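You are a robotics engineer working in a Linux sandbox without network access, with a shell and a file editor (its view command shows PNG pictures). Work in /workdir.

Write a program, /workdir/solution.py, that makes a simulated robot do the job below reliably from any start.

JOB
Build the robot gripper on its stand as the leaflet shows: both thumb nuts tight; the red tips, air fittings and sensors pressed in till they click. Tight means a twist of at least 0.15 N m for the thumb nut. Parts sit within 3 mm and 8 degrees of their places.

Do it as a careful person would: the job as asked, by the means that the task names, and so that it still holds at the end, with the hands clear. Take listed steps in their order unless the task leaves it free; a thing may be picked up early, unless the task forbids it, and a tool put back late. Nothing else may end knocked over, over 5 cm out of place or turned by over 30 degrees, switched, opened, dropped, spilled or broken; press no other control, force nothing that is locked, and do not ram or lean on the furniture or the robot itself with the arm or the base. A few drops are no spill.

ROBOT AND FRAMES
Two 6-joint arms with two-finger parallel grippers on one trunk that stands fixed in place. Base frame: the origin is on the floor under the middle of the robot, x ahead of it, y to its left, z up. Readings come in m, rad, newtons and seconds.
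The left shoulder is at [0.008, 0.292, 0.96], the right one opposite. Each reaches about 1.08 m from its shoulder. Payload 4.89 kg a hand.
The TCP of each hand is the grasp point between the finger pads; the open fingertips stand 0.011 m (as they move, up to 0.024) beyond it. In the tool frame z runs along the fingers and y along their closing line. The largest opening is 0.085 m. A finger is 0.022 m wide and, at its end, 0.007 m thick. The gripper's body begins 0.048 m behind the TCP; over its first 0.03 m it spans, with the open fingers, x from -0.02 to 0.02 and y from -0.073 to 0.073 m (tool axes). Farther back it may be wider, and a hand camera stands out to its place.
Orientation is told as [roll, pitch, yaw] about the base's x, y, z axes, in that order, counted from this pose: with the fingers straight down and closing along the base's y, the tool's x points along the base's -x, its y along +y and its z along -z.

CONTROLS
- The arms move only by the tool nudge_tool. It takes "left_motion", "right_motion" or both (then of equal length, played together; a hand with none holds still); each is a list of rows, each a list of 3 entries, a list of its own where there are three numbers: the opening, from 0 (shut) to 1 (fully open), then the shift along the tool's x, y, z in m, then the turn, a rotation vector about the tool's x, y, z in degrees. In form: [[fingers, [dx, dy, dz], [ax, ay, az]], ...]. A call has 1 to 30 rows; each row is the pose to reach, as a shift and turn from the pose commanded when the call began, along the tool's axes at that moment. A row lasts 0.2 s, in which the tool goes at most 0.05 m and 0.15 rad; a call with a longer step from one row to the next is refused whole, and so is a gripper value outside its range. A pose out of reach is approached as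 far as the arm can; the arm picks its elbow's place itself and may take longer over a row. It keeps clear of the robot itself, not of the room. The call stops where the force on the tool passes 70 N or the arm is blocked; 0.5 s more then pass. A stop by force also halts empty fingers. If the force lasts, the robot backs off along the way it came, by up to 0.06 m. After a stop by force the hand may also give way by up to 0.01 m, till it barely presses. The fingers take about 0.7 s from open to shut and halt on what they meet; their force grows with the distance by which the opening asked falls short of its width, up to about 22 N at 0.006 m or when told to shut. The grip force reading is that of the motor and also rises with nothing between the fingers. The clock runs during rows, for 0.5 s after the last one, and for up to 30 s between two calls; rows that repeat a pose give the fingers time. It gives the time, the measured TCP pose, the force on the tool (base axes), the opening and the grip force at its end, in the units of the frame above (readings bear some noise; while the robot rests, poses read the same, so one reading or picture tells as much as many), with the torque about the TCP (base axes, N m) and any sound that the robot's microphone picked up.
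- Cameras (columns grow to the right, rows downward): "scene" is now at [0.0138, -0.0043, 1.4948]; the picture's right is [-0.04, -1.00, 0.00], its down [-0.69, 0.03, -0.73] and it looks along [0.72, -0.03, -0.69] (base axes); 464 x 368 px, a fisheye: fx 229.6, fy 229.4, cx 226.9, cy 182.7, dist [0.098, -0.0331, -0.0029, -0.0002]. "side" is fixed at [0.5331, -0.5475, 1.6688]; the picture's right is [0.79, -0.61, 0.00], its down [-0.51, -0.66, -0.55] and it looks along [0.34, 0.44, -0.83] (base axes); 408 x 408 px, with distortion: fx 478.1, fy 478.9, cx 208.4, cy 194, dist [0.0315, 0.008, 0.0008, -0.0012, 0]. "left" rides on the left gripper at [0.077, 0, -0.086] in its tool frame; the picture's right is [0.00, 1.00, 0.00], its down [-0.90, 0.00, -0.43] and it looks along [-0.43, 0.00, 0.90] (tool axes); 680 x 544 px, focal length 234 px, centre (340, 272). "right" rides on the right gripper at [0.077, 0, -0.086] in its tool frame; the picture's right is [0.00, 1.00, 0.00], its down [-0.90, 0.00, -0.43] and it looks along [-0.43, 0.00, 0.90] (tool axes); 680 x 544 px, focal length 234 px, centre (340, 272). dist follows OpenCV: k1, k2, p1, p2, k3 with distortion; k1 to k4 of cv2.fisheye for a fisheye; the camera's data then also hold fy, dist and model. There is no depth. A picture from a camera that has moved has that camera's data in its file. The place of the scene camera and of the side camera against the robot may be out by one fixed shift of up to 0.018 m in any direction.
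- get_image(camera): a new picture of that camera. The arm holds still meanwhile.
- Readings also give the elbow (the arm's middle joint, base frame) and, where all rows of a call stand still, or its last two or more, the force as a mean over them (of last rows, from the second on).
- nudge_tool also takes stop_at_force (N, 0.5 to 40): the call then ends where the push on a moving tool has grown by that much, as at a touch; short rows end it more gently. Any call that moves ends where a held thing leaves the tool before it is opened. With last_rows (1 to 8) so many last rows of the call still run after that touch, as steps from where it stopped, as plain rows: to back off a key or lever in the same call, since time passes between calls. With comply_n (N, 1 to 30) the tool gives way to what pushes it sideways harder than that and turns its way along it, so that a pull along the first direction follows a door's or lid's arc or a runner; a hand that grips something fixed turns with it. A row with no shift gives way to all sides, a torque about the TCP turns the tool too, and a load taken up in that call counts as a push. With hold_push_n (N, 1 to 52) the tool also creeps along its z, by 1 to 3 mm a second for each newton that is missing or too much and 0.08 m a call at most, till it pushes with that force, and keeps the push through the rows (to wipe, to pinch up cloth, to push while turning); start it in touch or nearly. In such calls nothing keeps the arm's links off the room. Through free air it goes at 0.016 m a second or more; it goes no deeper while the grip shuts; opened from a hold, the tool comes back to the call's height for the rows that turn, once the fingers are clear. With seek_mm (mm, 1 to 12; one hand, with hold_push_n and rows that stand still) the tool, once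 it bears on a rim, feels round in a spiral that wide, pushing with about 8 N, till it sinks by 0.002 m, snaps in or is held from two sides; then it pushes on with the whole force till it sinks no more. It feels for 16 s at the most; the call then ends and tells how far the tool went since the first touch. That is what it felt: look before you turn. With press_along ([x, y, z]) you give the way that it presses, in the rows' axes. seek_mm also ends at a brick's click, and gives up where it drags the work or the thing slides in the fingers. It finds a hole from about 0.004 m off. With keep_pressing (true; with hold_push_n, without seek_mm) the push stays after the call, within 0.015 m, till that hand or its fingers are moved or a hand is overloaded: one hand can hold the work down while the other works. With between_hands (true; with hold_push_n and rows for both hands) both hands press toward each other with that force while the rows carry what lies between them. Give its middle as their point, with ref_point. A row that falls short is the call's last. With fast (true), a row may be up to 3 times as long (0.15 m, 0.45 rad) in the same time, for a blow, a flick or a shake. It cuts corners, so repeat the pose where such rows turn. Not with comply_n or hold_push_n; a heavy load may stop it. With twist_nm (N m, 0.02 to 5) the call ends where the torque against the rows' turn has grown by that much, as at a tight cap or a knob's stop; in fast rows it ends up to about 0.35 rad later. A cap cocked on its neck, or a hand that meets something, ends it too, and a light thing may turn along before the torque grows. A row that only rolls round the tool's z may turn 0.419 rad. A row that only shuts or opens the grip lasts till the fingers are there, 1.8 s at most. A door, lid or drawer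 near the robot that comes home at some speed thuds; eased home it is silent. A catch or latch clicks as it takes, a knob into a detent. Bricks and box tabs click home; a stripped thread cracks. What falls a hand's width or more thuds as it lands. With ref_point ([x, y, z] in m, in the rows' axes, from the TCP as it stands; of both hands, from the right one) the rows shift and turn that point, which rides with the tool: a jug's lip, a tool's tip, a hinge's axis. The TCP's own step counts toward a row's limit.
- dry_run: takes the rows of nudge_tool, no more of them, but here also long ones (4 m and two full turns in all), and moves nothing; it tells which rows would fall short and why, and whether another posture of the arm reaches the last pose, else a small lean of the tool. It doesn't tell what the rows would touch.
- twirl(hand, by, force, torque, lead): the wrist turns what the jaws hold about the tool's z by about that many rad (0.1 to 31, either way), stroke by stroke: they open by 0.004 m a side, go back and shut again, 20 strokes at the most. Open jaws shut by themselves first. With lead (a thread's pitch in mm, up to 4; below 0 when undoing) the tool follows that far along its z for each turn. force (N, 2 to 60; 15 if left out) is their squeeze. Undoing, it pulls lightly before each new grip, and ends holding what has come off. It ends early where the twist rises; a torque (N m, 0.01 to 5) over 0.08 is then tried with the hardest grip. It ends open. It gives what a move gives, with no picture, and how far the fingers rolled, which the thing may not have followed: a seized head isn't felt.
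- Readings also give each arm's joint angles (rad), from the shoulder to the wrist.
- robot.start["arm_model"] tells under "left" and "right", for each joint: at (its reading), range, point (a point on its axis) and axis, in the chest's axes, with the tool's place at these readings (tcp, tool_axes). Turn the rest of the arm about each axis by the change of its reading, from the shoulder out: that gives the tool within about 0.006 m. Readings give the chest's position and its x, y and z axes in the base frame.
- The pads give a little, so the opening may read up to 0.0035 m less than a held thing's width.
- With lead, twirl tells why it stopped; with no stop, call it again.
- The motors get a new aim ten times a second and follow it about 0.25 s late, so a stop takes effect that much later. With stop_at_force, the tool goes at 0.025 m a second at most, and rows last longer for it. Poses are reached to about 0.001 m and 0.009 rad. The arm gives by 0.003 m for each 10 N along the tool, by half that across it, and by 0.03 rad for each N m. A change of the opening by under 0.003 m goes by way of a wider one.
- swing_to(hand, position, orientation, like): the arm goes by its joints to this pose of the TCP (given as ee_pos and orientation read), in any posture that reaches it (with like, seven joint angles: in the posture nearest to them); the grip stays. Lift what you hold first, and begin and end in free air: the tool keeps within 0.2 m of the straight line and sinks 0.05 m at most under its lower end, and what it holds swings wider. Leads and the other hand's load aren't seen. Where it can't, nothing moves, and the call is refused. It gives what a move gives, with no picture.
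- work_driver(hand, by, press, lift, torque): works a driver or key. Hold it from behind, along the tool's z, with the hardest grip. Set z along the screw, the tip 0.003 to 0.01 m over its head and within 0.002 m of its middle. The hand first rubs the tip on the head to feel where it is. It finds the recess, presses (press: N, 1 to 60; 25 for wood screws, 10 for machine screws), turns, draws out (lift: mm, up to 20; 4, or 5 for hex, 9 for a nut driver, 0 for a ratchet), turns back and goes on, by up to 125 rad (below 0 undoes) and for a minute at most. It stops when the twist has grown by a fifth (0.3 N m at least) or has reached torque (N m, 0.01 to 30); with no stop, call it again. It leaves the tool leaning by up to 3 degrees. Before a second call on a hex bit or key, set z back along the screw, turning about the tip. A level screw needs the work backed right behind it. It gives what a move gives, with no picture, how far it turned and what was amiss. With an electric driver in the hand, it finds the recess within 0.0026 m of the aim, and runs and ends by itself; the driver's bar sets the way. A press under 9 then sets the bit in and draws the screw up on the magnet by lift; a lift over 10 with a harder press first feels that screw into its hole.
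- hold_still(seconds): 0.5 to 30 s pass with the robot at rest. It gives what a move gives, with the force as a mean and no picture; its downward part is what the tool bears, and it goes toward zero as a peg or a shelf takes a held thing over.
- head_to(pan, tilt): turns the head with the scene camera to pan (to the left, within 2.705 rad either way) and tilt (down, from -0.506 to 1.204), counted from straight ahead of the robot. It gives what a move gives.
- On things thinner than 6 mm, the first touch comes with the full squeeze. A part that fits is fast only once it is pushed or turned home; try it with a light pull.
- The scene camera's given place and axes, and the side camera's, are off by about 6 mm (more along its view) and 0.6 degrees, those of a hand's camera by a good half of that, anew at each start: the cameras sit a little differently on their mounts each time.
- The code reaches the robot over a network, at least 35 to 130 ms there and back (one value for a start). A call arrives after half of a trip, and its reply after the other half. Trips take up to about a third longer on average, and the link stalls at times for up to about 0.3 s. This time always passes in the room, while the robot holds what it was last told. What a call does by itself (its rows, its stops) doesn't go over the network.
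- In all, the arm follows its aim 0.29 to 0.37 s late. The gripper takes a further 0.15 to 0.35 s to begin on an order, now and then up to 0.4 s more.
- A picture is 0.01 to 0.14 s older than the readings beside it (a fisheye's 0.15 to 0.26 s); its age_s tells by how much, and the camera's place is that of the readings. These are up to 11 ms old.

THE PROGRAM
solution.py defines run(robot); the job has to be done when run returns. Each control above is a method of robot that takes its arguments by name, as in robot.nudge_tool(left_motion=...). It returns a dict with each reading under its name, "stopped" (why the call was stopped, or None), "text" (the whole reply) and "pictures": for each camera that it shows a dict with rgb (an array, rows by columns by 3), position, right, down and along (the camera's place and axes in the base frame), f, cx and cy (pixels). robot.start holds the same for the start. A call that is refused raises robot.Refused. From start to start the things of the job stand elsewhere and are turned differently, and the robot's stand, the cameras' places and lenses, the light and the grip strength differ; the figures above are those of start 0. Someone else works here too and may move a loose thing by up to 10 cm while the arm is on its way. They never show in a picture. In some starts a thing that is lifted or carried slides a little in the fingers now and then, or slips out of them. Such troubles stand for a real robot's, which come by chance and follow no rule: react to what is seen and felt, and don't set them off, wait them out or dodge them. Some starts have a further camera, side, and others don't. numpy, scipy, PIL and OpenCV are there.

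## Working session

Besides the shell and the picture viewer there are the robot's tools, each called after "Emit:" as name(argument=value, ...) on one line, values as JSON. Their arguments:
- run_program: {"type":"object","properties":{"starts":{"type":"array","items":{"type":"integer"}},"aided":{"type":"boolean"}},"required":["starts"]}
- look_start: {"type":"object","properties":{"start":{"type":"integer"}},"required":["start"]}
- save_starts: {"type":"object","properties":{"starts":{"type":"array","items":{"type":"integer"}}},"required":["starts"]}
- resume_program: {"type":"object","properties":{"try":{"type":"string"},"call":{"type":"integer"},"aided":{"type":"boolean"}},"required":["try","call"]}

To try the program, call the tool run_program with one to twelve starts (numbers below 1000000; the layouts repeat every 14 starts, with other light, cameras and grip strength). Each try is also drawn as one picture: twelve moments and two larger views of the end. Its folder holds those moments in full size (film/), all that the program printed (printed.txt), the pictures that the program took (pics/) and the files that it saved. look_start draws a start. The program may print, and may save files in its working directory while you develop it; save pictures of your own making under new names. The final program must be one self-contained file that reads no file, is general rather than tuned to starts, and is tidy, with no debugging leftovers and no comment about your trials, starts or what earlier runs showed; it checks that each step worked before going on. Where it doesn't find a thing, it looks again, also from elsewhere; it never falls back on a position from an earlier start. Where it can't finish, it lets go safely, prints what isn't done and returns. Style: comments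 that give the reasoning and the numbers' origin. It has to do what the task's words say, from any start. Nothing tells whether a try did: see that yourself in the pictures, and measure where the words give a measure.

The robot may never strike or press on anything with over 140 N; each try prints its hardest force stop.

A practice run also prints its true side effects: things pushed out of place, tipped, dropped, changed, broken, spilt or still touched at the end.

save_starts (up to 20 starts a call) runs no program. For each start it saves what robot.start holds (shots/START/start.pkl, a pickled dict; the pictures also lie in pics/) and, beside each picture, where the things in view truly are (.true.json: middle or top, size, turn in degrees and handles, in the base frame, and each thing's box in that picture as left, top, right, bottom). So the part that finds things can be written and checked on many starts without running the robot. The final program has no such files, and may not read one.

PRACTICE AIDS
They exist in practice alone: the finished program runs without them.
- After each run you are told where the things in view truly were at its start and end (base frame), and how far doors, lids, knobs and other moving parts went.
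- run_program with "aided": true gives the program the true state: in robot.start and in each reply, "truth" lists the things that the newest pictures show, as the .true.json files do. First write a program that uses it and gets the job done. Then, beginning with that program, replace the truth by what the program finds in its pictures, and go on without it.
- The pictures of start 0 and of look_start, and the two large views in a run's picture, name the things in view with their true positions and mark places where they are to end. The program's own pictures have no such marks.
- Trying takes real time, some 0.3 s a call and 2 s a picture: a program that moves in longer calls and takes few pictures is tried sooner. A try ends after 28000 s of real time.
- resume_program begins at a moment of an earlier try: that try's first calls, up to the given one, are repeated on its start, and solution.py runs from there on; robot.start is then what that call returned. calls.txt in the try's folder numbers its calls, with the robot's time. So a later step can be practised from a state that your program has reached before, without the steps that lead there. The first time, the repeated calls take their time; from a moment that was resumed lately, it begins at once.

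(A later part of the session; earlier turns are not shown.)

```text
False [ 1.155 -0.266  0.74 ] 0.4 3 [((0.08), 'finger', [1.0, 0.0, -0.2], (0.3), (0.28), 231), ((0.02), 'finger', [1.0, 0.0, -0.2], (0.3), (0.26), 201), ((-0.13), 'finger', [0.0, -0.9, -0.4], (0.26), (0.28), 258)]
False [0.762 0.077 0.74 ] 0.4 4 [((-0.22), 'dowel', [1.0, 0.3, 0.0], (0.24), (0.22), 49), ((-0.22), 'dowel', [1.0, 0.3, 0.0], (0.24), (0.22), 49), ((-0.57), 'dowel', [0.0, 0.0, 1.0], (0.17), (0.05), 28)]
False [0.755 0.064 0.74 ] 0.4 4 [((-0.22), 'dowel', [1.0, 0.3, 0.0], (0.23), (0.25), 49), ((-0.23), 'dowel', [1.0, 0.3, 0.0], (0.23), (0.25), 49), ((-0.6), 'dowel', [0.0, 0.0, 1.0], (0.15), (0.07), 27)]
False [ 1.05  -0.199  0.74 ] 0.4 3 [((0.29), 'rack', [0.0, 1.0, 0.0], (0.39), (0.17), 214), ((0.29), 'rack', [0.0, 0.0, 1.0], (0.38), (0.19), 211), ((0.1), 'rack', [0.0, -1.0, 0.0], (0.35), (0.18), 215)]
False [ 1.049 -0.198  0.74 ] 0.4 4 [((-0.17), 'rack', [0.0, 0.0, 1.0], (0.31), (0.13), 167), ((-0.17), 'finger', [-1.0, 0.0, -0.2], (0.33), (0.08), 216), ((-0.19), 'rack', [0.0, 0.0, 1.0], (0.32), (0.1), 166)]
False [ 0.831 -0.317  0.74 ] 0.39 4 [((1.29), 'dowel', [0.0, 0.0, 1.0], (0.76), (0.23), 33), ((-0.33), 'dowel', [1.0, 0.3, 0.0], (0.31), (-0.03), 48), ((-0.33), 'dowel', [1.0, 0.3, 0.0], (0.31), (-0.03), 48)]
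False [ 0.924 -0.39   0.74 ] 0.39 4 [((0.84), 'collar', [1.0, 0.3, 0.0], (0.46), (0.57), 34), ((0.74), 'collar', [1.0, 0.3, 0.0], (0.44), (0.55), 33), ((0.61), 'collar', [0.0, 0.0, 1.0], (0.41), (0.48), 39)]
False [ 0.925 -0.39   0.74 ] 0.39 4 [((0.74), 'collar', [1.0, 0.3, 0.0], (0.43), (0.56), 33), ((0.65), 'collar', [1.0, 0.3, 0.0], (0.4), (0.56), 33), ((0.59), 'collar', [0.0, 0.0, 1.0], (0.4), (0.48), 39)]
False [ 1.028 -0.167  0.74 ] 0.38 1 []
False [ 1.029 -0.168  0.74 ] 0.38 1 []
False [ 0.677 -0.227  0.74 ] 0.37 4 [((0.06), 'red tip', [0.0, 0.0, 1.0], (0.26), (0.37), 91), ((-0.13), 'red tip', [0.0, 1.0, 0.0], (0.25), (0.28), 90), ((-0.14), 'red tip', [0.0, 1.0, 0.0], (0.26), (0.27), 90)]
False [ 0.677 -0.226  0.74 ] 0.37 4 [((0.03), 'red tip', [0.0, 0.0, 1.0], (0.28), (0.32), 88), ((0.0), 'red tip', [0.0, 0.0, 1.0], (0.28), (0.3), 95), ((-0.08), 'red tip', [0.0, 1.0, 0.0], (0.26), (0.29), 90)]
False [ 0.779 -0.415  0.74 ] 0.36 4 [((-0.1), 'red tip', [0.0, 0.0, 1.0], (0.32), (0.14), 81), ((-0.23), 'red tip', [0.0, 1.0, 0.0], (0.24), (0.25), 86), ((-0.24), 'red tip', [0.0, 0.0, 1.0], (0.27), (0.18), 86)]
False [ 0.779 -0.414  0.74 ] 0.36 4 [((-0.06), 'red tip', [1.0, 0.0, 0.0], (0.28), (0.26), 101), ((-0.11), 'red tip', [1.0, 0.0, 0.0], (0.27), (0.25), 101), ((-0.15), 'red tip', [0.0, 1.0, 0.0], (0.26), (0.26), 86)]
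False [ 1.026 -0.357  0.74 ] 0.36 4 [((-0.42), 'sensor', [1.0, 0.3, -0.1], (0.23), (0.15), 97), ((-0.42), 'sensor', [1.0, 0.3, -0.1], (0.23), (0.14), 90), ((-0.61), 'finger', [0.0, 0.0, 1.0], (0.25), (0.07), 203)]
False [ 1.027 -0.358  0.74 ] 0.36 4 [((-0.51), 'sensor', [1.0, 0.3, -0.1], (0.21), (0.14), 90), ((-0.66), 'sensor', [1.0, 0.3, -0.1], (0.17), (0.16), 96), ((-0.69), 'finger', [0.0, 1.0, 0.0], (0.24), (0.07), 256)]
False [0.846 0.285 0.74 ] 0.36 4 [((-0.73), 'dowel', [1.0, 0.3, 0.0], (0.19), (-0.04), 48), ((-0.74), 'dowel', [1.0, 0.3, 0.0], (0.19), (-0.05), 48)]
< truncated lines 76-157 >
....32), 50), ((-0.0), 'pinion', [0.9, 0.2, -0.4], (0.29), (0.28), 57)]
False [ 0.867 -0.226  0.74 ] 0.26 4 [((0.38), 'pinion', [1.0, 0.3, 0.0], (0.35), (0.4), 59), ((0.18), 'pinion', [0.9, 0.2, -0.4], (0.31), (0.36), 55), ((0.18), 'pinion', [0.0, 0.0, 1.0], (0.31), (0.36), 50)]
False [0.686 0.082 0.74 ] 0.26 4 []
False [0.687 0.08  0.74 ] 0.26 4 [((0.81), 'collar', [1.0, 0.3, 0.0], (0.54), (0.34), 37), ((0.76), 'collar', [1.0, 0.3, 0.0], (0.52), (0.34), 37)]
False [ 1.108 -0.286  0.74 ] 0.26 4 [((-0.63), 'rack', [0.0, 0.0, 1.0], (0.2), (0.2), 240), ((-0.69), 'rack', [0.0, 0.0, 1.0], (0.19), (0.17), 210), ((-0.69), 'rack', [0.0, -1.0, 0.0], (0.2), (0.18), 235)]
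False [ 1.125 -0.288  0.74 ] 0.26 4 [((-0.5), 'rack', [0.5, 0.0, -0.9], (0.17), (0.29), 152), ((-0.6), 'rack', [0.0, 0.0, 1.0], (0.16), (0.27), 165), ((-0.61), 'rack', [0.5, 0.0, -0.9], (0.2), (0.2), 229)]
False [0.86 0.24 0.74] 0.25 4 [((-0.66), 'dowel', [1.0, 0.3, 0.0], (0.22), (-0.07), 47), ((-0.66), 'dowel', [1.0, 0.3, 0.0], (0.22), (-0.07), 47)]
False [0.859 0.238 0.74 ] 0.25 4 [((-0.67), 'dowel', [1.0, 0.3, 0.0], (0.21), (-0.05), 46), ((-0.68), 'dowel', [1.0, 0.3, 0.0], (0.21), (-0.06), 46)]
False [ 1.075 -0.275  0.74 ] 0.25 4 [((-0.78), 'rack', [-1.0, 0.0, -0.2], (0.18), (0.14), 169), ((-0.9), 'rack', [0.5, 0.0, -0.9], (0.16), (0.11), 146), ((-1.03), 'finger', [0.0, -0.9, -0.4], (0.16), (0.09), 222)]
False [ 1.055 -0.264  0.74 ] 0.25 4 [((-0.57), 'rack', [0.5, 0.0, -0.9], (0.21), (0.18), 207), ((-0.72), 'rack', [-1.0, 0.0, -0.2], (0.17), (0.19), 173), ((-0.77), 'rack', [0.5, 0.0, -0.9], (0.17), (0.15), 169)]
False [0.665 0.238 0.74 ] 0.25 4 [((0.58), 'rack', [0.0, -1.0, 0.0], (0.43), (0.22), 220), ((0.52), 'rack', [0.0, 0.0, 1.0], (0.4), (0.28), 182), ((0.03), 'finger', [0.0, 1.0, 0.0], (0.31), (0.23), 215)]
False [0.677 0.242 0.74 ] 0.25 4 [((-0.06), 'rack', [0.0, 0.0, 1.0], (0.3), (0.21), 155), ((-0.4), 'rack', [0.5, 0.0, -0.9], (0.24), (0.19), 153), ((-0.41), 'finger', [1.0, 0.0, -0.2], (0.26), (0.16), 245)]
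False [ 0.659 -0.22   0.74 ] 0.25 4 [((0.25), 'red tip', [0.0, 0.0, 1.0], (0.35), (0.28), 90), ((-0.12), 'red tip', [0.0, 1.0, 0.0], (0.26), (0.27), 83), ((-0.19), 'red tip', [0.0, 1.0, 0.0], (0.25), (0.26), 83)]
False [ 0.657 -0.218  0.74 ] 0.25 4 [((-0.27), 'red tip', [-0.0, 0.0, -1.0], (0.24), (0.21), 90), ((-0.3), 'red tip', [0.0, 1.0, 0.0], (0.24), (0.19), 89), ((-0.41), 'red tip', [0.0, 0.0, 1.0], (0.21), (0.2), 82)]
False [ 1.085 -0.279  0.74 ] 0.25 4 [((-1.03), 'rack', [-1.0, 0.0, -0.2], (0.14), (0.11), 179), ((-1.06), 'rack', [0.5, 0.0, -0.9], (0.13), (0.07), 148), ((-1.06), 'finger', [0.0, -0.9, -0.4], (0.15), (0.08), 204)]
False [ 1.069 -0.264  0.74 ] 0.25 4 [((-0.6), 'rack', [-1.0, 0.0, -0.2], (0.17), (0.24), 158), ((-0.68), 'rack', [-1.0, 0.0, -0.2], (0.17), (0.21), 156), ((-0.7), 'rack', [0.5, 0.0, -0.9], (0.19), (0.17), 202)]
False [ 1.008 -0.263  0.74 ] 0.25 4 [((-0.4), 'rack', [0.5, 0.0, -0.9], (0.22), (0.25), 204), ((-0.57), 'rack', [0.5, 0.0, -0.9], (0.2), (0.19), 172), ((-0.58), 'rack', [-1.0, 0.0, -0.2], (0.22), (0.15), 169)]
False [ 1.011 -0.262  0.74 ] 0.25 4 [((-0.29), 'rack', [0.5, 0.0, -0.9], (0.23), (0.29), 206), ((-0.4), 'rack', [-1.0, 0.0, -0.2], (0.22), (0.24), 170), ((-0.49), 'rack', [-1.0, 0.0, -0.2], (0.19), (0.26), 175)]
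False [ 1.087 -0.282  0.74 ] 0.25 4 [((-0.84), 'rack', [0.5, 0.0, -0.9], (0.16), (0.1), 123), ((-1.12), 'finger', [0.0, -0.9, -0.4], (0.15), (0.06), 224), ((-1.13), 'rack', [0.5, 0.0, -0.9], (0.16), (0.04), 212)]
False [ 1.095 -0.266  0.74 ] 0.25 4 [((-0.47), 'rack', [0.0, 0.0, 1.0], (0.2), (0.25), 141), ((-0.53), 'rack', [-1.0, 0.0, -0.2], (0.18), (0.27), 176), ((-0.78), 'rack', [0.0, 0.0, 1.0], (0.16), (0.18), 165)]
False [ 1.087 -0.285  0.74 ] 0.24 4 [((-0.96), 'rack', [0.5, 0.0, -0.9], (0.16), (0.06), 146), ((-1.12), 'rack', [0.0, 0.0, 1.0], (0.18), (0.02), 238), ((-1.18), 'rack', [-1.0, 0.0, -0.2], (0.12), (0.07), 169)]
False [ 1.097 -0.292  0.74 ] 0.24 4 [((-0.53), 'rack', [0.0, 0.0, 1.0], (0.26), (0.07), 178), ((-0.79), 'rack', [0.5, 0.0, -0.9], (0.2), (0.07), 153), ((-0.97), 'rack', [0.0, 0.0, 1.0], (0.19), (0.03), 182)]
False [0.698 0.114 0.74 ] 0.24 4 [((-0.33), 'collar', [0.0, 0.0, 1.0], (0.25), (0.09), 39), ((-0.61), 'dowel', [1.0, 0.3, 0.0], (0.22), (-0.03), 48), ((-0.61), 'dowel', [1.0, 0.3, 0.0], (0.22), (-0.03), 48)]
False [0.701 0.114 0.74 ] 0.24 4 [((0.22), 'collar', [1.0, 0.3, 0.0], (0.31), (0.42), 35), ((0.16), 'collar', [1.0, 0.3, 0.0], (0.3), (0.4), 36), ((-0.37), 'collar', [0.0, 0.0, 1.0], (0.23), (0.11), 39)]
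False [0.859 0.197 0.74 ] 0.24 4 []
False [0.855 0.196 0.74 ] 0.24 4 []
False [ 1.081 -0.283  0.74 ] 0.24 4 [((-0.94), 'rack', [0.5, 0.0, -0.9], (0.14), (0.1), 124), ((-1.11), 'finger', [0.0, -0.9, -0.4], (0.16), (0.06), 224), ((-1.14), 'rack', [0.5, 0.0, -0.9], (0.16), (0.04), 219)]
False [ 1.081 -0.264  0.74 ] 0.24 4 [((-0.41), 'rack', [-1.0, 0.0, -0.2], (0.21), (0.26), 173), ((-0.49), 'rack', [0.0, 0.0, 1.0], (0.19), (0.25), 143), ((-0.62), 'finger', [0.0, 0.0, 1.0], (0.18), (0.23), 212)]
False [0.79  0.134 0.74 ] 0.24 4 [((-0.64), 'dowel', [1.0, 0.3, 0.0], (0.21), (-0.03), 47), ((-0.64), 'dowel', [1.0, 0.3, 0.0], (0.21), (-0.03), 47)]
False [0.789 0.132 0.74 ] 0.24 4 [((-0.56), 'dowel', [1.0, 0.3, 0.0], (0.24), (-0.05), 47), ((-0.56), 'dowel', [1.0, 0.3, 0.0], (0.24), (-0.05), 47)]
False [0.655 0.234 0.74 ] 0.23 4 [((0.15), 'rack', [0.0, 0.0, 1.0], (0.34), (0.23), 188), ((-0.1), 'rack', [0.0, 0.0, 1.0], (0.28), (0.25), 185), ((-0.33), 'rack', [0.5, 0.0, -0.9], (0.26), (0.18), 187)]
False [0.665 0.238 0.74 ] 0.23 4 [((0.62), 'rack', [0.0, -1.0, 0.0], (0.43), (0.22), 220), ((0.13), 'rack', [0.0, 0.0, 1.0], (0.33), (0.26), 177), ((-0.18), 'finger', [0.0, 1.0, 0.0], (0.28), (0.22), 216)]
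False [ 1.149 -0.298  0.74 ] 0.23 3 [((-0.54), 'rack', [0.5, 0.0, -0.9], (0.2), (0.19), 145), ((-0.59), 'finger', [0.0, -0.9, -0.4], (0.23), (0.13), 215), ((-0.86), 'finger', [0.0, -0.9, -0.4], (0.15), (0.18), 197)]
False [ 1.145 -0.288  0.74 ] 0.23 4 [((-0.62), 'rack', [0.5, 0.0, -0.9], (0.22), (0.13), 222), ((-0.86), 'rack', [0.5, 0.0, -0.9], (0.19), (0.11), 241), ((-0.86), 'rack', [0.0, 0.0, 1.0], (0.14), (0.15), 130)]
False [ 1.088 -0.285  0.74 ] 0.22 4 [((-1.0), 'rack', [0.5, 0.0, -0.9], (0.15), (0.06), 146), ((-1.13), 'rack', [0.5, 0.0, -0.9], (0.16), (0.04), 220), ((-1.13), 'rack', [0.0, 0.0, 1.0], (0.17), (0.02), 238)]
False [ 1.117 -0.278  0.74 ] 0.22 4 [((-0.43), 'rack', [0.5, 0.0, -0.9], (0.19), (0.3), 160), ((-0.59), 'rack', [0.5, 0.0, -0.9], (0.19), (0.24), 234), ((-0.6), 'finger', [0.0, -0.9, -0.4], (0.19), (0.25), 264)]
False [ 1.074 -0.285  0.74 ] 0.22 4 [((-0.98), 'rack', [0.5, 0.0, -0.9], (0.13), (0.12), 139), ((-1.0), 'rack', [0.5, 0.0, -0.9], (0.18), (0.04), 194), ((-1.06), 'rack', [-1.0, 0.0, -0.2], (0.12), (0.11), 155)]
False [ 1.099 -0.28   0.74 ] 0.22 4 [((-0.66), 'rack', [0.0, -1.0, 0.0], (0.19), (0.21), 236), ((-0.67), 'rack', [0.5, 0.0, -0.9], (0.17), (0.24), 226), ((-0.67), 'finger', [0.0, -0.9, -0.4], (0.16), (0.26), 226)]
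False [0.739 0.177 0.74 ] 0.22 4 []
False [0.745 0.178 0.74 ] 0.22 4 []
False [ 1.111 -0.419  0.74 ] 0.22 3 [((0.07), 'dowel', [0.0, 0.0, 1.0], (0.39), (0.08), 46), ((-0.23), 'rack', [0.5, 0.0, -0.9], (0.31), (0.08), 99), ((-0.31), 'dowel', [1.0, 0.3, 0.0], (0.26), (0.1), 40)]
False [ 1.111 -0.293  0.74 ] 0.22 4 [((-0.68), 'rack', [0.0, 0.0, 1.0], (0.2), (0.14), 188), ((-0.69), 'rack', [0.0, 0.0, 1.0], (0.18), (0.18), 186), ((-0.78), 'rack', [0.5, 0.0, -0.9], (0.15), (0.2), 148)]
False [ 1.113 -0.29   0.74 ] 0.22 4 [((-0.66), 'rack', [0.0, 0.0, 1.0], (0.2), (0.17), 199), ((-0.71), 'rack', [0.0, 1.0, 0.0], (0.19), (0.18), 235), ((-0.77), 'rack', [0.5, 0.0, -0.9], (0.17), (0.16), 177)]
False [ 0.951 -0.203  0.74 ] 0.22 4 [((0.33), 'collar', [0.0, 0.0, 1.0], (0.31), (0.51), 39), ((0.24), 'collar', [1.0, 0.3, 0.0], (0.27), (0.53), 32), ((0.21), 'collar', [1.0, 0.3, 0.0], (0.27), (0.52), 32)]
False [ 0.951 -0.184  0.74 ] 0.22 4 [((0.8), 'collar', [1.0, 0.3, 0.0], (0.46), (0.56), 30), ((0.45), 'collar', [0.0, 0.0, 1.0], (0.34), (0.51), 39), ((0.3), 'collar', [1.0, 0.3, 0.0], (0.31), (0.51), 30)]
False [ 0.951 -0.302  0.74 ] 0.21 4 [((0.29), 'collar', [1.0, 0.3, 0.0], (0.31), (0.48), 33), ((-0.03), 'collar', [1.0, 0.3, 0.0], (0.23), (0.4), 36), ((-0.13), 'collar', [0.0, 0.0, 1.0], (0.18), (0.43), 39)]
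False [ 0.951 -0.302  0.74 ] 0.21 4 [((0.29), 'collar', [1.0, 0.3, 0.0], (0.31), (0.48), 33), ((-0.03), 'collar', [1.0, 0.3, 0.0], (0.23), (0.4), 36), ((-0.13), 'collar', [0.0, 0.0, 1.0], (0.18), (0.43), 39)]
False [ 0.687 -0.278  0.74 ] 0.21 4 [((0.66), 'pinion', [0.0, 0.0, 1.0], (0.45), (0.37), 54), ((0.62), 'pinion', [1.0, 0.3, 0.0], (0.4), (0.45), 59), ((0.57), 'thumb nut', [-0.0, 0.0, -1.0], (0.41), (0.37), 70)]
False [ 0.685 -0.278  0.74 ] 0.21 4 [((0.62), 'pinion', [0.0, 0.0, 1.0], (0.44), (0.37), 54), ((0.59), 'pinion', [1.0, 0.3, 0.0], (0.4), (0.43), 59), ((0.46), 'thumb nut', [-0.0, 0.0, -1.0], (0.38), (0.37), 70)]
False [ 0.951 -0.221  0.74 ] 0.21 4 [((0.24), 'collar', [0.0, 0.0, 1.0], (0.27), (0.52), 39), ((0.21), 'collar', [1.0, 0.3, 0.0], (0.27), (0.51), 31), ((0.19), 'collar', [1.0, 0.3, 0.0], (0.27), (0.51), 31)]
False [ 0.951 -0.198  0.74 ] 0.21 4 [((0.34), 'collar', [0.0, 0.0, 1.0], (0.3), (0.54), 38), ((0.2), 'collar', [1.0, 0.3, 0.0], (0.27), (0.5), 32), ((0.16), 'collar', [1.0, 0.3, 0.0], (0.25), (0.52), 32)]
False [0.647 0.232 0.74 ] 0.21 4 [((-0.01), 'rack', [0.0, 0.0, 1.0], (0.31), (0.22), 186), ((-0.26), 'rack', [0.0, 1.0, 0.0], (0.27), (0.19), 225), ((-0.72), 'rack', [0.5, 0.0, -0.9], (0.2), (0.12), 169)]
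False [0.649 0.232 0.74 ] 0.21 4 [((-0.03), 'rack', [0.0, 0.0, 1.0], (0.3), (0.23), 187), ((-0.22), 'rack', [0.0, 1.0, 0.0], (0.27), (0.2), 225), ((-0.37), 'finger', [-1.0, 0.0, -0.2], (0.28), (0.14), 264)]
False [0.784 0.309 0.74 ] 0.21 4 []
False [0.787 0.31  0.74 ] 0.21 4 []
False [ 0.871 -0.418  0.74 ] 0.21 4 [((0.76), 'sensor', [0.0, 0.0, 1.0], (0.53), (0.24), 59), ((0.48), 'dowel', [0.0, 0.0, 1.0], (0.6), (-0.07), 33), ((-0.43), 'dowel', [1.0, 0.3, 0.0], (0.27), (-0.01), 47)]
False [ 0.857 -0.426  0.74 ] 0.21 4 [((0.03), 'dowel', [0.0, 0.0, 1.0], (0.38), (0.08), 35), ((-0.27), 'dowel', [1.0, 0.3, 0.0], (0.31), (0.02), 48), ((-0.27), 'dowel', [1.0, 0.3, 0.0], (0.31), (0.02), 48)]
False [ 1.1  -0.38  0.74] 0.21 4 [((-0.41), 'dowel', [1.0, 0.3, 0.0], (0.24), (0.07), 38), ((-0.41), 'dowel', [1.0, 0.3, 0.0], (0.24), (0.07), 38), ((-0.81), 'rack', [0.5, 0.0, -0.9], (0.2), (0.04), 135)]
False [ 1.097 -0.382  0.74 ] 0.21 3 [((-0.15), 'dowel', [1.0, 0.3, 0.0], (0.3), (0.12), 42), ((-0.15), 'dowel', [1.0, 0.3, 0.0], (0.3), (0.12), 42), ((-0.69), 'rack', [0.5, 0.0, -0.9], (0.21), (0.09), 157)]
False [0.945 0.08  0.74 ] 0.21 4 [((-0.24), 'dowel', [1.0, 0.3, 0.0], (0.25), (0.18), 47), ((-0.24), 'dowel', [1.0, 0.3, 0.0], (0.25), (0.18), 47), ((-0.5), 'sensor', [1.0, 0.3, -0.1], (0.24), (0.07), 88)]
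False [0.947 0.084 0.74 ] 0.21 4 [((-0.53), 'rack', [0.0, -1.0, 0.0], (0.3), (-0.01), 243), ((-0.81), 'rack', [-1.0, 0.0, -0.2], (0.21), (-0.01), 124), ((-0.85), 'finger', [1.0, 0.0, -0.2], (0.24), (-0.0), 264)]
False [0.66  0.209 0.74 ] 0.21 4 [((0.6), 'rack', [0.0, -1.0, 0.0], (0.46), (0.15), 221), ((-0.07), 'sensor', [1.0, 0.3, -0.1], (0.32), (0.15), 88), ((-0.58), 'rack', [0.0, 0.0, 1.0], (0.24), (0.1), 193)]
False [0.673 0.214 0.74 ] 0.21 4 [((2.16), 'rack', [0.0, 0.0, 1.0], (0.74), (0.26), 194), ((0.6), 'rack', [0.0, 1.0, 0.0], (0.45), (0.16), 224), ((-0.16), 'finger', [0.0, 1.0, 0.0], (0.32), (0.11), 235)]
False [0.868 0.21  0.74 ] 0.21 4 []
False [0.867 0.214 0.74 ] 0.21 4 []
False [ 0.973 -0.174  0.74 ] 0.2 4 [((0.6), 'rack', [0.5, 0.0, -0.9], (0.39), (0.33), 192), ((0.57), 'rack', [0.0, 0.0, 1.0], (0.39), (0.32), 206), ((0.51), 'rack', [0.5, 0.0, -0.9], (0.37), (0.33), 204)]
False [ 0.975 -0.17   0.74 ] 0.2 4 [((0.48), 'rack', [0.5, 0.0, -0.9], (0.37), (0.31), 198), ((0.41), 'rack', [0.5, 0.0, -0.9], (0.35), (0.34), 202), ((0.39), 'rack', [0.0, 0.0, 1.0], (0.34), (0.34), 208)]
False [ 0.691 -0.208  0.74 ] 0.2 4 [((0.54), 'red tip', [0.0, 0.0, 1.0], (0.42), (0.3), 90), ((-0.2), 'red tip', [1.0, 0.0, 0.0], (0.26), (0.22), 105), ((-0.22), 'red tip', [-0.0, 0.0, -1.0], (0.24), (0.25), 88)]
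False [ 0.691 -0.208  0.74 ] 0.2 4 [((0.34), 'red tip', [0.0, 0.0, 1.0], (0.38), (0.28), 90), ((-0.35), 'red tip', [1.0, 0.0, 0.0], (0.24), (0.18), 105), ((-0.38), 'red tip', [-0.0, 0.0, -1.0], (0.21), (0.22), 87)]
False [0.785 0.256 0.74 ] 0.2 4 []
False [0.785 0.258 0.74 ] 0.2 4 []
False [ 0.951 -0.266  0.74 ] 0.2 4 [((0.26), 'collar', [0.0, 0.0, 1.0], (0.28), (0.52), 39), ((0.15), 'collar', [1.0, 0.3, 0.0], (0.25), (0.51), 34), ((0.0), 'collar', [1.0, 0.3, 0.0], (0.24), (0.39), 36)]
False [ 0.951 -0.29   0.74 ] 0.2 4 [((0.4), 'collar', [0.0, 0.0, 1.0], (0.32), (0.53), 39), ((-0.05), 'collar', [1.0, 0.3, 0.0], (0.23), (0.38), 34), ((-0.1), 'collar', [1.0, 0.3, 0.0], (0.22), (0.37), 34)]
False [ 0.951 -0.245  0.74 ] 0.2 4 [((0.07), 'collar', [0.0, 0.0, 1.0], (0.22), (0.52), 39), ((0.04), 'collar', [1.0, 0.3, 0.0], (0.21), (0.51), 33), ((0.04), 'collar', [1.0, 0.3, 0.0], (0.21), (0.5), 33)]
False [ 0.951 -0.26   0.74 ] 0.2 4 [((0.3), 'collar', [1.0, 0.3, 0.0], (0.31), (0.49), 37), ((0.21), 'collar', [0.0, 0.0, 1.0], (0.27), (0.51), 39), ((0.17), 'collar', [1.0, 0.3, 0.0], (0.25), (0.51), 37)]
False [ 0.951 -0.347  0.74 ] 0.2 4 [((0.39), 'collar', [0.0, 0.0, 1.0], (0.32), (0.54), 39), ((0.27), 'collar', [1.0, 0.3, 0.0], (0.28), (0.52), 35), ((0.06), 'collar', [1.0, 0.3, 0.0], (0.27), (0.39), 35)]
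False [ 0.951 -0.34   0.74 ] 0.2 4 [((0.41), 'collar', [0.0, 0.0, 1.0], (0.32), (0.54), 39), ((0.21), 'collar', [1.0, 0.3, 0.0], (0.27), (0.5), 34), ((0.04), 'collar', [1.0, 0.3, 0.0], (0.26), (0.39), 36)]
False [0.653 0.206 0.74 ] 0.2 4 [((0.02), 'rack', [0.0, -1.0, 0.0], (0.35), (0.12), 221), ((-0.12), 'dowel', [1.0, 0.3, 0.0], (0.3), (0.15), 42), ((-0.23), 'sensor', [1.0, 0.3, -0.1], (0.28), (0.15), 93)]
False [0.653 0.208 0.74 ] 0.2 4 [((0.33), 'rack', [0.0, -1.0, 0.0], (0.4), (0.16), 221), ((-0.3), 'sensor', [1.0, 0.3, -0.1], (0.26), (0.15), 94), ((-0.75), 'sensor', [1.0, 0.3, -0.1], (0.19), (0.03), 80)]
False [ 0.951 -0.321  0.74 ] 0.2 4 [((0.19), 'collar', [1.0, 0.3, 0.0], (0.26), (0.51), 36), ((0.04), 'collar', [0.0, 0.0, 1.0], (0.21), (0.51), 39), ((0.0), 'collar', [1.0, 0.3, 0.0], (0.24), (0.41), 36)]
False [ 0.951 -0.314  0.74 ] 0.2 4 [((0.22), 'collar', [0.0, 0.0, 1.0], (0.26), (0.53), 39), ((0.07), 'collar', [1.0, 0.3, 0.0], (0.26), (0.41), 36), ((0.07), 'collar', [1.0, 0.3, 0.0], (0.26), (0.41), 36)]
False [0.777 0.283 0.74 ] 0.2 4 []
False [0.781 0.272 0.74 ] 0.2 4 []
0 t 3 202 (array([-90. ,  99.5,   0. ]), array([0., 0., 0.]), 0.0) counts [('dowel', 5), ('housing', 2), ('rack', 7), ('collar', 7), ('finger', 3), ('air fitting', 1)] err [('rack', (383.1), 100)] notup [('strip', [-0.0, 0.0, -1.0]), ('rack', [0.0, 1
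```

```bash
cd /workdir && ls && wc -l src/* && cat build.sh && cat src/p0_geo.py
```

```text
__pycache__
build.sh
cal7.pkl
col.pkl
dev.py
dimfit.py
fake.py
m1.py
m2.py
mlib.py
old
pics
runs
s2.py
shots
solution.py
src
start0
t1.py
t10.py
t11.py
t12.py
t13.py
t2.py
t3.py
t4.py
t5.py
t6.py
t7.py
t8.py
t9.py
tools.py
v
vis0.py
   12 src/dev_log.py
   19 src/dev_survey.py
  194 src/p0_geo.py
  141 src/p1_parts.py
  187 src/p2_view.py
  165 src/p3_find.py
  140 src/p4_arm.py
  175 src/p5_cell.py
 1033 total
#!/bin/bash
# usage: build.sh [dev pieces...]
cd /workdir
cat src/p[0-9]_*.py > solution.py
for d in "$@"; do cat src/dev_$d.py >> solution.py; done
python3 -m py_compile solution.py && wc -l solution.py
import itertools
import math

import cv2
import numpy as np
from numpy.linalg import inv, norm
from scipy.spatial import ConvexHull
from scipy.spatial.transform import Rotation

MM = 1e-3
DEG = math.pi / 180
UP = np.array([0.0, 0.0, 1.0])
DOWN = np.diag([-1.0, 1.0, -1.0])   # the tool's axes at orientation [0, 0, 0]


class Trouble(Exception):
    """A step went wrong; the message says how."""


# ---------------------------------------------------------------- poses (4 x 4, metres)

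def spin(w):
    return cv2.Rodrigues(np.asarray(w, float))[0]


def unspin(R):
    return Rotation.from_matrix(R[:3, :3]).as_rotvec()


def frame(R=np.eye(3), p=(0, 0, 0)):
    T = np.eye(4)
    T[:3, :3], T[:3, 3] = R, p
    return T


def flat(x, y, z, yaw=0.0):
    return frame(spin([0, 0, yaw]), (x, y, z))


def twist(v):
    return frame(spin(v[3:6]), v[:3])


def apply(T, X):
    return X @ T[:3, :3].T + T[:3, 3]


def shifted(T, d):
    return frame(T[:3, :3], T[:3, 3] + d)


def raised(T, h):
    return shifted(T, h * UP)


def unit(v):
    return v / (norm(v, axis=-1, keepdims=True) + 1e-12)


def wrap(a):
    return (a + math.pi) % (2 * math.pi) - math.pi


def apart(A, B):
    """Distance and angle between two poses."""
    return norm(A[:3, 3] - B[:3, 3]), norm(unspin(A[:3, :3].T @ B[:3, :3]))


def tool_axes(yaw, lean=(0, 0)):
    """The tool turned by yaw, its fingers then swung from straight down toward lean (x, y; rad)."""
    return spin([lean[1], -lean[0], 0]) @ spin([0, 0, yaw]) @ DOWN


def yaw_and_lean(T):
    lean = unit(T[:2, 2]) * math.acos(np.clip(-T[2, 2], -1, 1))
    R = tool_axes(0, lean).T @ T[:3, :3]
    return math.atan2(-R[1, 0], R[0, 0]), lean


# ---------------------------------------------------------------- shapes (given in mm)

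def rect(x0, x1, y0, y1):
    return np.array([[x0, y0], [x1, y0], [x1, y1], [x0, y1]], float)


def ngon(x, y, d, n=12):
    a = np.arange(n) * 2 * np.pi / n
    return np.stack([x + d / 2 * np.cos(a), y + d / 2 * np.sin(a)], 1)


def spaced(a, b, step):
    """Evenly spread points between a and b, about step apart."""
    a, b = np.asarray(a, float), np.asarray(b, float)
    n = max(1, round(norm(b - a) / step))
    return a + np.multiply.outer((np.arange(n) + 0.5) / n, b - a)


def depth_in(planes, P):
    """Signed distance of points from convex solids (rows of 14 planes); short at corners."""
    return (P @ planes[..., :3].reshape(-1, 3).T - planes[..., 3].ravel()).reshape(len(P), -1, 14).max(2)


class Shape:
    """A thing made of upright prisms: its edges to fit, its coloured skin and its solids."""

    def __init__(self, step=1.5):
        self.step = step
        self.points, self.tangents = np.zeros((0, 3)), np.zeros((0, 3))
        self.skin, self.facing, self.paint = np.zeros((0, 3)), np.zeros((0, 3)), np.zeros(0, int)
        self.corners, self.planes = np.zeros((0, 3)), np.zeros((0, 14, 4))
        self.rounds = []

    def edge(self, P, T):
        self.points = np.vstack([self.points, P * MM])
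        self.tangents = np.vstack([self.tangents, np.broadcast_to(T, P.shape)])
        return self

    def line(self, a, b):
        return self.edge(spaced(a, b, self.step), unit(np.subtract(b, a)))

    def loop(self, poly, z):
        for a, b in zip(poly, np.roll(poly, -1, 0)):
            self.line([*a, z], [*b, z])
        return self

    def ring(self, x, y, d, z):
        P = ngon(0, 0, d, max(12, round(np.pi * d / self.step)))
        return self.edge(np.c_[P + [x, y], np.full(len(P), z)], unit(np.c_[-P[:, 1], P[:, 0], 0 * P[:, 0]]))

    def solid(self, corners):
        planes = np.unique(ConvexHull(corners * MM).equations.round(7), axis=0) * [1, 1, 1, -1]
        self.planes = np.concatenate([self.planes, np.resize(planes, (1, 14, 4))])
        self.corners = np.vstack([self.corners, corners * MM])
        return self

    def prism(self, poly, z0, z1, paint=None):
        self.solid(np.array([[*p, z] for p in poly for z in (z0, z1)]))
        if paint is not None:
            step = 2 * self.step
            lid = itertools.product(*(spaced(c.min(), c.max(), step) for c in poly.T))
            patches = [[*p, z, 0, 0, n] for p in lid for z, n in ((z0, -1), (z1, 1))
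                       if cv2.pointPolygonTest(poly.astype(np.float32), p, True) > 0.7]
            for a, b in zip(poly, np.roll(poly, -1, 0)):
                patches += [[*p, z, *unit(b - a)[::-1] * [1, -1], 0]
                            for p in spaced(a, b, step) for z in spaced(z0, z1, step)]
            patches = np.array(patches)
            self.skin = np.vstack([self.skin, patches[:, :3] * MM])
            self.facing = np.vstack([self.facing, patches[:, 3:]])
            self.paint = np.r_[self.paint, [paint] * len(patches)]
        return self

    def box(self, x0, x1, y0, y1, z0, z1, paint=None, sides=True):
        poly = rect(x0, x1, y0, y1)
        self.prism(poly, z0, z1, paint).loop(poly, z1)
        if sides:
            self.loop(poly, z0)
            for p in poly:
                self.line([*p, z0], [*p, z1])
        return self

    def rod(self, x, y, d, z0, z1, paint=None):
        self.rounds.append((x, y, d / 2, spaced(z0, z1, self.step)))
        return self.prism(ngon(x, y, d), z0, z1, paint).ring(x, y, d, z0).ring(x, y, d, z1)

    def solids_at(self, T):
        n = self.planes[..., :3] @ T[:3, :3].T
        return np.concatenate([n, (self.planes[..., 3] + n @ T[:3, 3])[..., None]], 2)

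    def edges(self, eye):
        """Points and tangents of the edges seen from eye, with the outlines of round pieces."""
        P, T = [self.points], [self.tangents]
        for x, y, r, z in self.rounds:
            d = eye[:2] / MM - [x, y]
            for side in (-1, 1):
                a = math.atan2(d[1], d[0]) + side * math.acos(r / max(r, norm(d)))
                P.append(np.c_[0 * z + x + r * math.cos(a), 0 * z + y + r * math.sin(a), z] * MM)
                T.append(np.tile(UP, (len(z), 1)))
        P, T = np.vstack(P), np.vstack(T)
        seen = ~hidden(self.planes, P, eye)
        return P[seen], T[seen]


def hidden(planes, P, eye):
    """Whether a solid lies between each point and the eye. The solids are shrunk by 0.25 mm so
    that a point on a face that is turned to the eye counts as seen."""
    normals, offsets = planes[..., :3].reshape(-1, 3), planes[..., 3].ravel() - 0.25 * MM
    a = (P @ normals.T - offsets).reshape(len(P), len(planes), 14)
    b = (normals @ eye - offsets).reshape(1, len(planes), 14)
    t = a / np.where(a == b, 1e-9, a - b)
    enters = np.where(a > 0, np.where(b > 0, 2, t), 0).max(2)
    leaves = np.where((a <= 0) & (b > 0), t, 1).min(2)
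    return (enters < leaves).any(1)
```

```bash
cd /workdir && cat src/p1_parts.py
```

```text
# ---------------------------------------------------------------- the things of the job
# All sizes are in mm, measured from close pictures. Edges are rounded, so the heights of the
# drawn edges lie a little under the full heights.

TABLE_Z = 0.74
METAL, DARK, RED, BLUE, YELLOW, TABLE = range(6)


def stand_shape():
    """Its frame: origin on the table under its middle, x along the studs, y toward the leaflet."""
    s = Shape(2.5).box(-84.3, 84.3, -54.4, 54.4, 0, 9.4, sides=False)
    s.box(-57.6, 57.6, -27.65, 27.65, 9.4, 29.5, sides=False)
    for a in (-1, 1):
        s.ring(22 * a, 0, 11.05, 29.5).rod(47 * a, 0, 5.75, 29.5, 102.2)
        for b in (-1, 1):
            s.ring(76 * a, 46 * b, 8.75, 13).ring(76 * a, 46 * b, 4.2, 13)
    return s


def leaflet_shape():
    """The leaflet on its easel; origin in the middle of its lower edge."""
    s = Shape(8).solid(np.array([[x, y, z] for x in (-212, 212)
                                 for y, z in ((-2, -1), (141, 269), (192, 269), (192, -1))]))
    face = np.array([[-210, 0, 2], [210, 0, 2], [210, 143, 267], [-210, 143, 267]])
    for a, b in zip(face, np.roll(face, -1, 0)):
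        s.line(a, b)
    return s


def strip_shape():
    """The black strip with six holes, which the job doesn't need."""
    s = Shape(3).box(-110, 110, -20, 20, 0, 16.6, DARK, sides=False)
    for x, d in zip(range(-90, 91, 36), (10.6, 10.6, 8.4, 8.4, 12.6, 12.6)):
        s.ring(x, 0, d, 16.6)
    return s


def adapter_shape():
    s = Shape(2.2).box(-57.7, 57.7, -27.9, 27.9, 0, 13.2, BLUE, sides=False)
    for a in (-1, 1):
        s.ring(47 * a, 0, 6.4, 13.2).ring(22 * a, 0, 10, 13.2)
    return s


def housing_shape():
    s = Shape(2.2).box(-87.5, 87.5, -27.8, 27.8, 0, 17.5, METAL, sides=False)
    s.box(-57.6, 57.6, -27.8, 27.8, 17.5, 29.3, METAL, sides=False).loop(rect(-35.4, 35.4, -21.8, 21.8), 29.3)
    for a in (-1, 1):
        s.ring(47 * a, 0, 6.6, 29.3)
        for y, outer, inner in ((13.9, 20.7, 11.9), (-13.9, 16.7, 7.1)):    # yellow port, blue port
            s.ring(74.7 * a, y * a, outer, 17.6).ring(74.7 * a, y * a, inner, 17.6)
    return s.rod(0, 0, 5.6, 29.3, 35)


def cover_shape():
    s = Shape(2.2).box(-57.5, 57.5, -27.6, 27.6, 0, 7.2, DARK)
    for a, z in itertools.product((-1, 1), (0, 7.2)):
        s.ring(47 * a, 0, 6.6, z).loop(a * rect(6.8, 31.4, 8.5, 21.6), z)
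    return s.ring(0, 0, 12.3, 0).ring(0, 0, 12.3, 7.2)


def turned_shape(*pieces, bore=None):
    """A round part from its pieces (diameter, top, paint), bottom up."""
    s, bottom = Shape(1.3), 0
    for d, top, paint in pieces:
        s.rod(0, 0, d, bottom, top, paint)
        bottom = top
    return s.ring(0, 0, bore, bottom).ring(0, 0, bore, 0) if bore else s


STAND, LEAFLET = stand_shape(), leaflet_shape()
# The table and the wall behind it, in the stand's frame.
ROOM = Shape(8).box(-429, 429, -263.5, 333, -40, 0, sides=False).prism(rect(-2000, 2000, 335, 600), -700, 2000)
UNSEEN = Shape().prism(rect(-429, 429, -263, 333), 0, 62)       # where parts may stand, till that is known
IDLE_HAND = Shape().prism(rect(-130, 130, -130, 130), -320, 30)     # a hand and its wrist, tool frame


class Kind:
    """A kind of part. Its frame: origin in the middle of its underside, z up as it is mounted.
    ways: how many turns about z leave it the same (0: all); reversible: the same upside down.
    grips: (closing axis, width, middle along that axis, span across it, span in z) of each pair
    of faces to grip; free: how high the fingertips must stay for it to go home."""

    def __init__(self, name, count, shape, ways, grips, free, reversible=False):
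        self.name, self.count, self.shape, self.ways = name, count, shape, ways
        self.grips, self.free, self.reversible = grips, free * MM, reversible
        self.paint = np.bincount(shape.paint, minlength=5) / len(shape.paint)
        self.middle = shape.skin.mean(0)        # near enough to its centre of mass
        self.size = np.ptp(shape.corners, axis=0).max()
        self.rests = self.find_rests()

    def find_rests(self):
        """Poses in which it can lie on a table with its middle over the origin, upright first:
        the faces of its hull from which it would have to be tipped by 8 degrees or more."""
        hull, rests = ConvexHull(self.shape.corners), []
        for *normal, offset in sorted(np.unique(hull.equations.round(6), axis=0).tolist(), key=lambda e: e[2]):
            normal = np.array(normal)
            twins = [normal * [a, a, b] for a in ((1, -1) if self.ways == 2 else (1,))
                     for b in ((1, -1) if self.reversible else (1,))]
            if any(abs(n[2] + T[2, 2]) < 0.02 if self.ways == 0 else n @ T[2, :3] < -0.99 for n in twins for T in rests):
                continue
            R = Rotation.align_vectors([-UP], [normal])[0].as_matrix()
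            T = frame(R, np.r_[-(R @ self.middle)[:2], -offset])
            P = apply(T, self.shape.corners)
            foot = cv2.convexHull((P[P[:, 2] < 0.3 * MM, :2] / MM).astype(np.float32))
            if cv2.pointPolygonTest(foot, (0, 0), True) * MM > math.tan(8 * DEG) * apply(T, self.middle)[2]:
                rests.append(T)
        return rests

    def turns(self, step):
        """The turns about z that leave it the same."""
        return [flat(0, 0, 0, a) for a in np.arange(0, 359, 360 / self.ways if self.ways else step) * DEG]


DOWEL = Kind("dowel", 2, turned_shape((9.9, 26.8, METAL)), 0,
             [("y", 10, 0, (0, 0), (1, 27))], 17, reversible=True)
ADAPTER = Kind("adapter plate", 1, adapter_shape(), 2, [("y", 56, 0, (-8, 8), (1, 13))], 2, reversible=True)
HOUSING = Kind("housing", 1, housing_shape(), 2, [("y", 56, 0, (-8, 8), (6, 29))], 6)
PINION = Kind("pinion", 1, turned_shape((18.6, 10.2, YELLOW), (11, 19.7, YELLOW), bore=5.9), 0,
              [("y", 12, 0, (0, 0), (11, 20)), ("y", 17.5, 0, (0, 0), (1, 10))], 13)
RACK = Kind("rack", 2, Shape().box(-31.7, 31.7, -5.8, 6.5, 0, 11, METAL).box(11, 27.3, -5.8, 6.5, 11, 32.6, METAL), 1,
            [("y", 13, 0.3, (12, 26), (12, 33)), ("x", 16.3, 19.1, (-5, 6), (13, 33))], 14)
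COVER = Kind("cover plate", 1, cover_shape(), 2, [("y", 56, 0, (-8, 8), (1, 7))], 1.2)
COLLAR = Kind("collar", 2, turned_shape((15.8, 8.4, DARK), bore=6.6), 0,
              [("y", 16, 0, (0, 0), (1, 8))], 1.5, reversible=True)
NUT = Kind("thumb nut", 2, turned_shape((16, 4.6, YELLOW), (21.4, 17.1, YELLOW), bore=5.8), 0,
           [("y", 21.2, 0, (0, 0), (6, 17))], 6)
FINGER = Kind("finger", 2, Shape().box(-12, 12, -17, 16.7, 0, 17.5, METAL).box(-4.9, 4.9, -17, -0.8, 17.5, 58.6, METAL), 1,
              [("y", 16.4, -8.8, (-4, 4), (24, 52)), ("x", 10, 0, (-16, -2), (24, 52))], 24)
TIP = Kind("red tip", 2, Shape().box(-8.2, 8.2, -11.2, 11.2, 0, 20.3, RED).loop(rect(-5.2, 5.2, -8.4, 8.4), 0), 2,
           [("y", 23, 0, (-7, 7), (3, 20)), ("x", 17, 0, (-10, 10), (3, 20))], 3)
SENSOR = Kind("sensor", 2, turned_shape((11.3, 18, METAL), (16, 22, METAL), (12.4, 35.3, METAL), (13.2, 46.3, YELLOW)), 0,
              [("y", 14, 0, (0, 0), (27, 47))], 27)
FITTING = Kind("air fitting", 2, turned_shape((7.1, 12.5, YELLOW), (13.2, 21.7, METAL), (13, 32.8, DARK),
                                              (13.8, 36.9, BLUE), bore=4.9), 0,
               [("y", 13.8, 0, (0, 0), (22, 37))], 22)
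KINDS = [DOWEL, ADAPTER, HOUSING, PINION, RACK, COVER, COLLAR, NUT, FINGER, TIP, SENSOR, FITTING]
STRIP = Kind("strip", 1, strip_shape(), 2, [], 0)
RISER = 12 * MM     # the cover plate starts on a spacer this high
```

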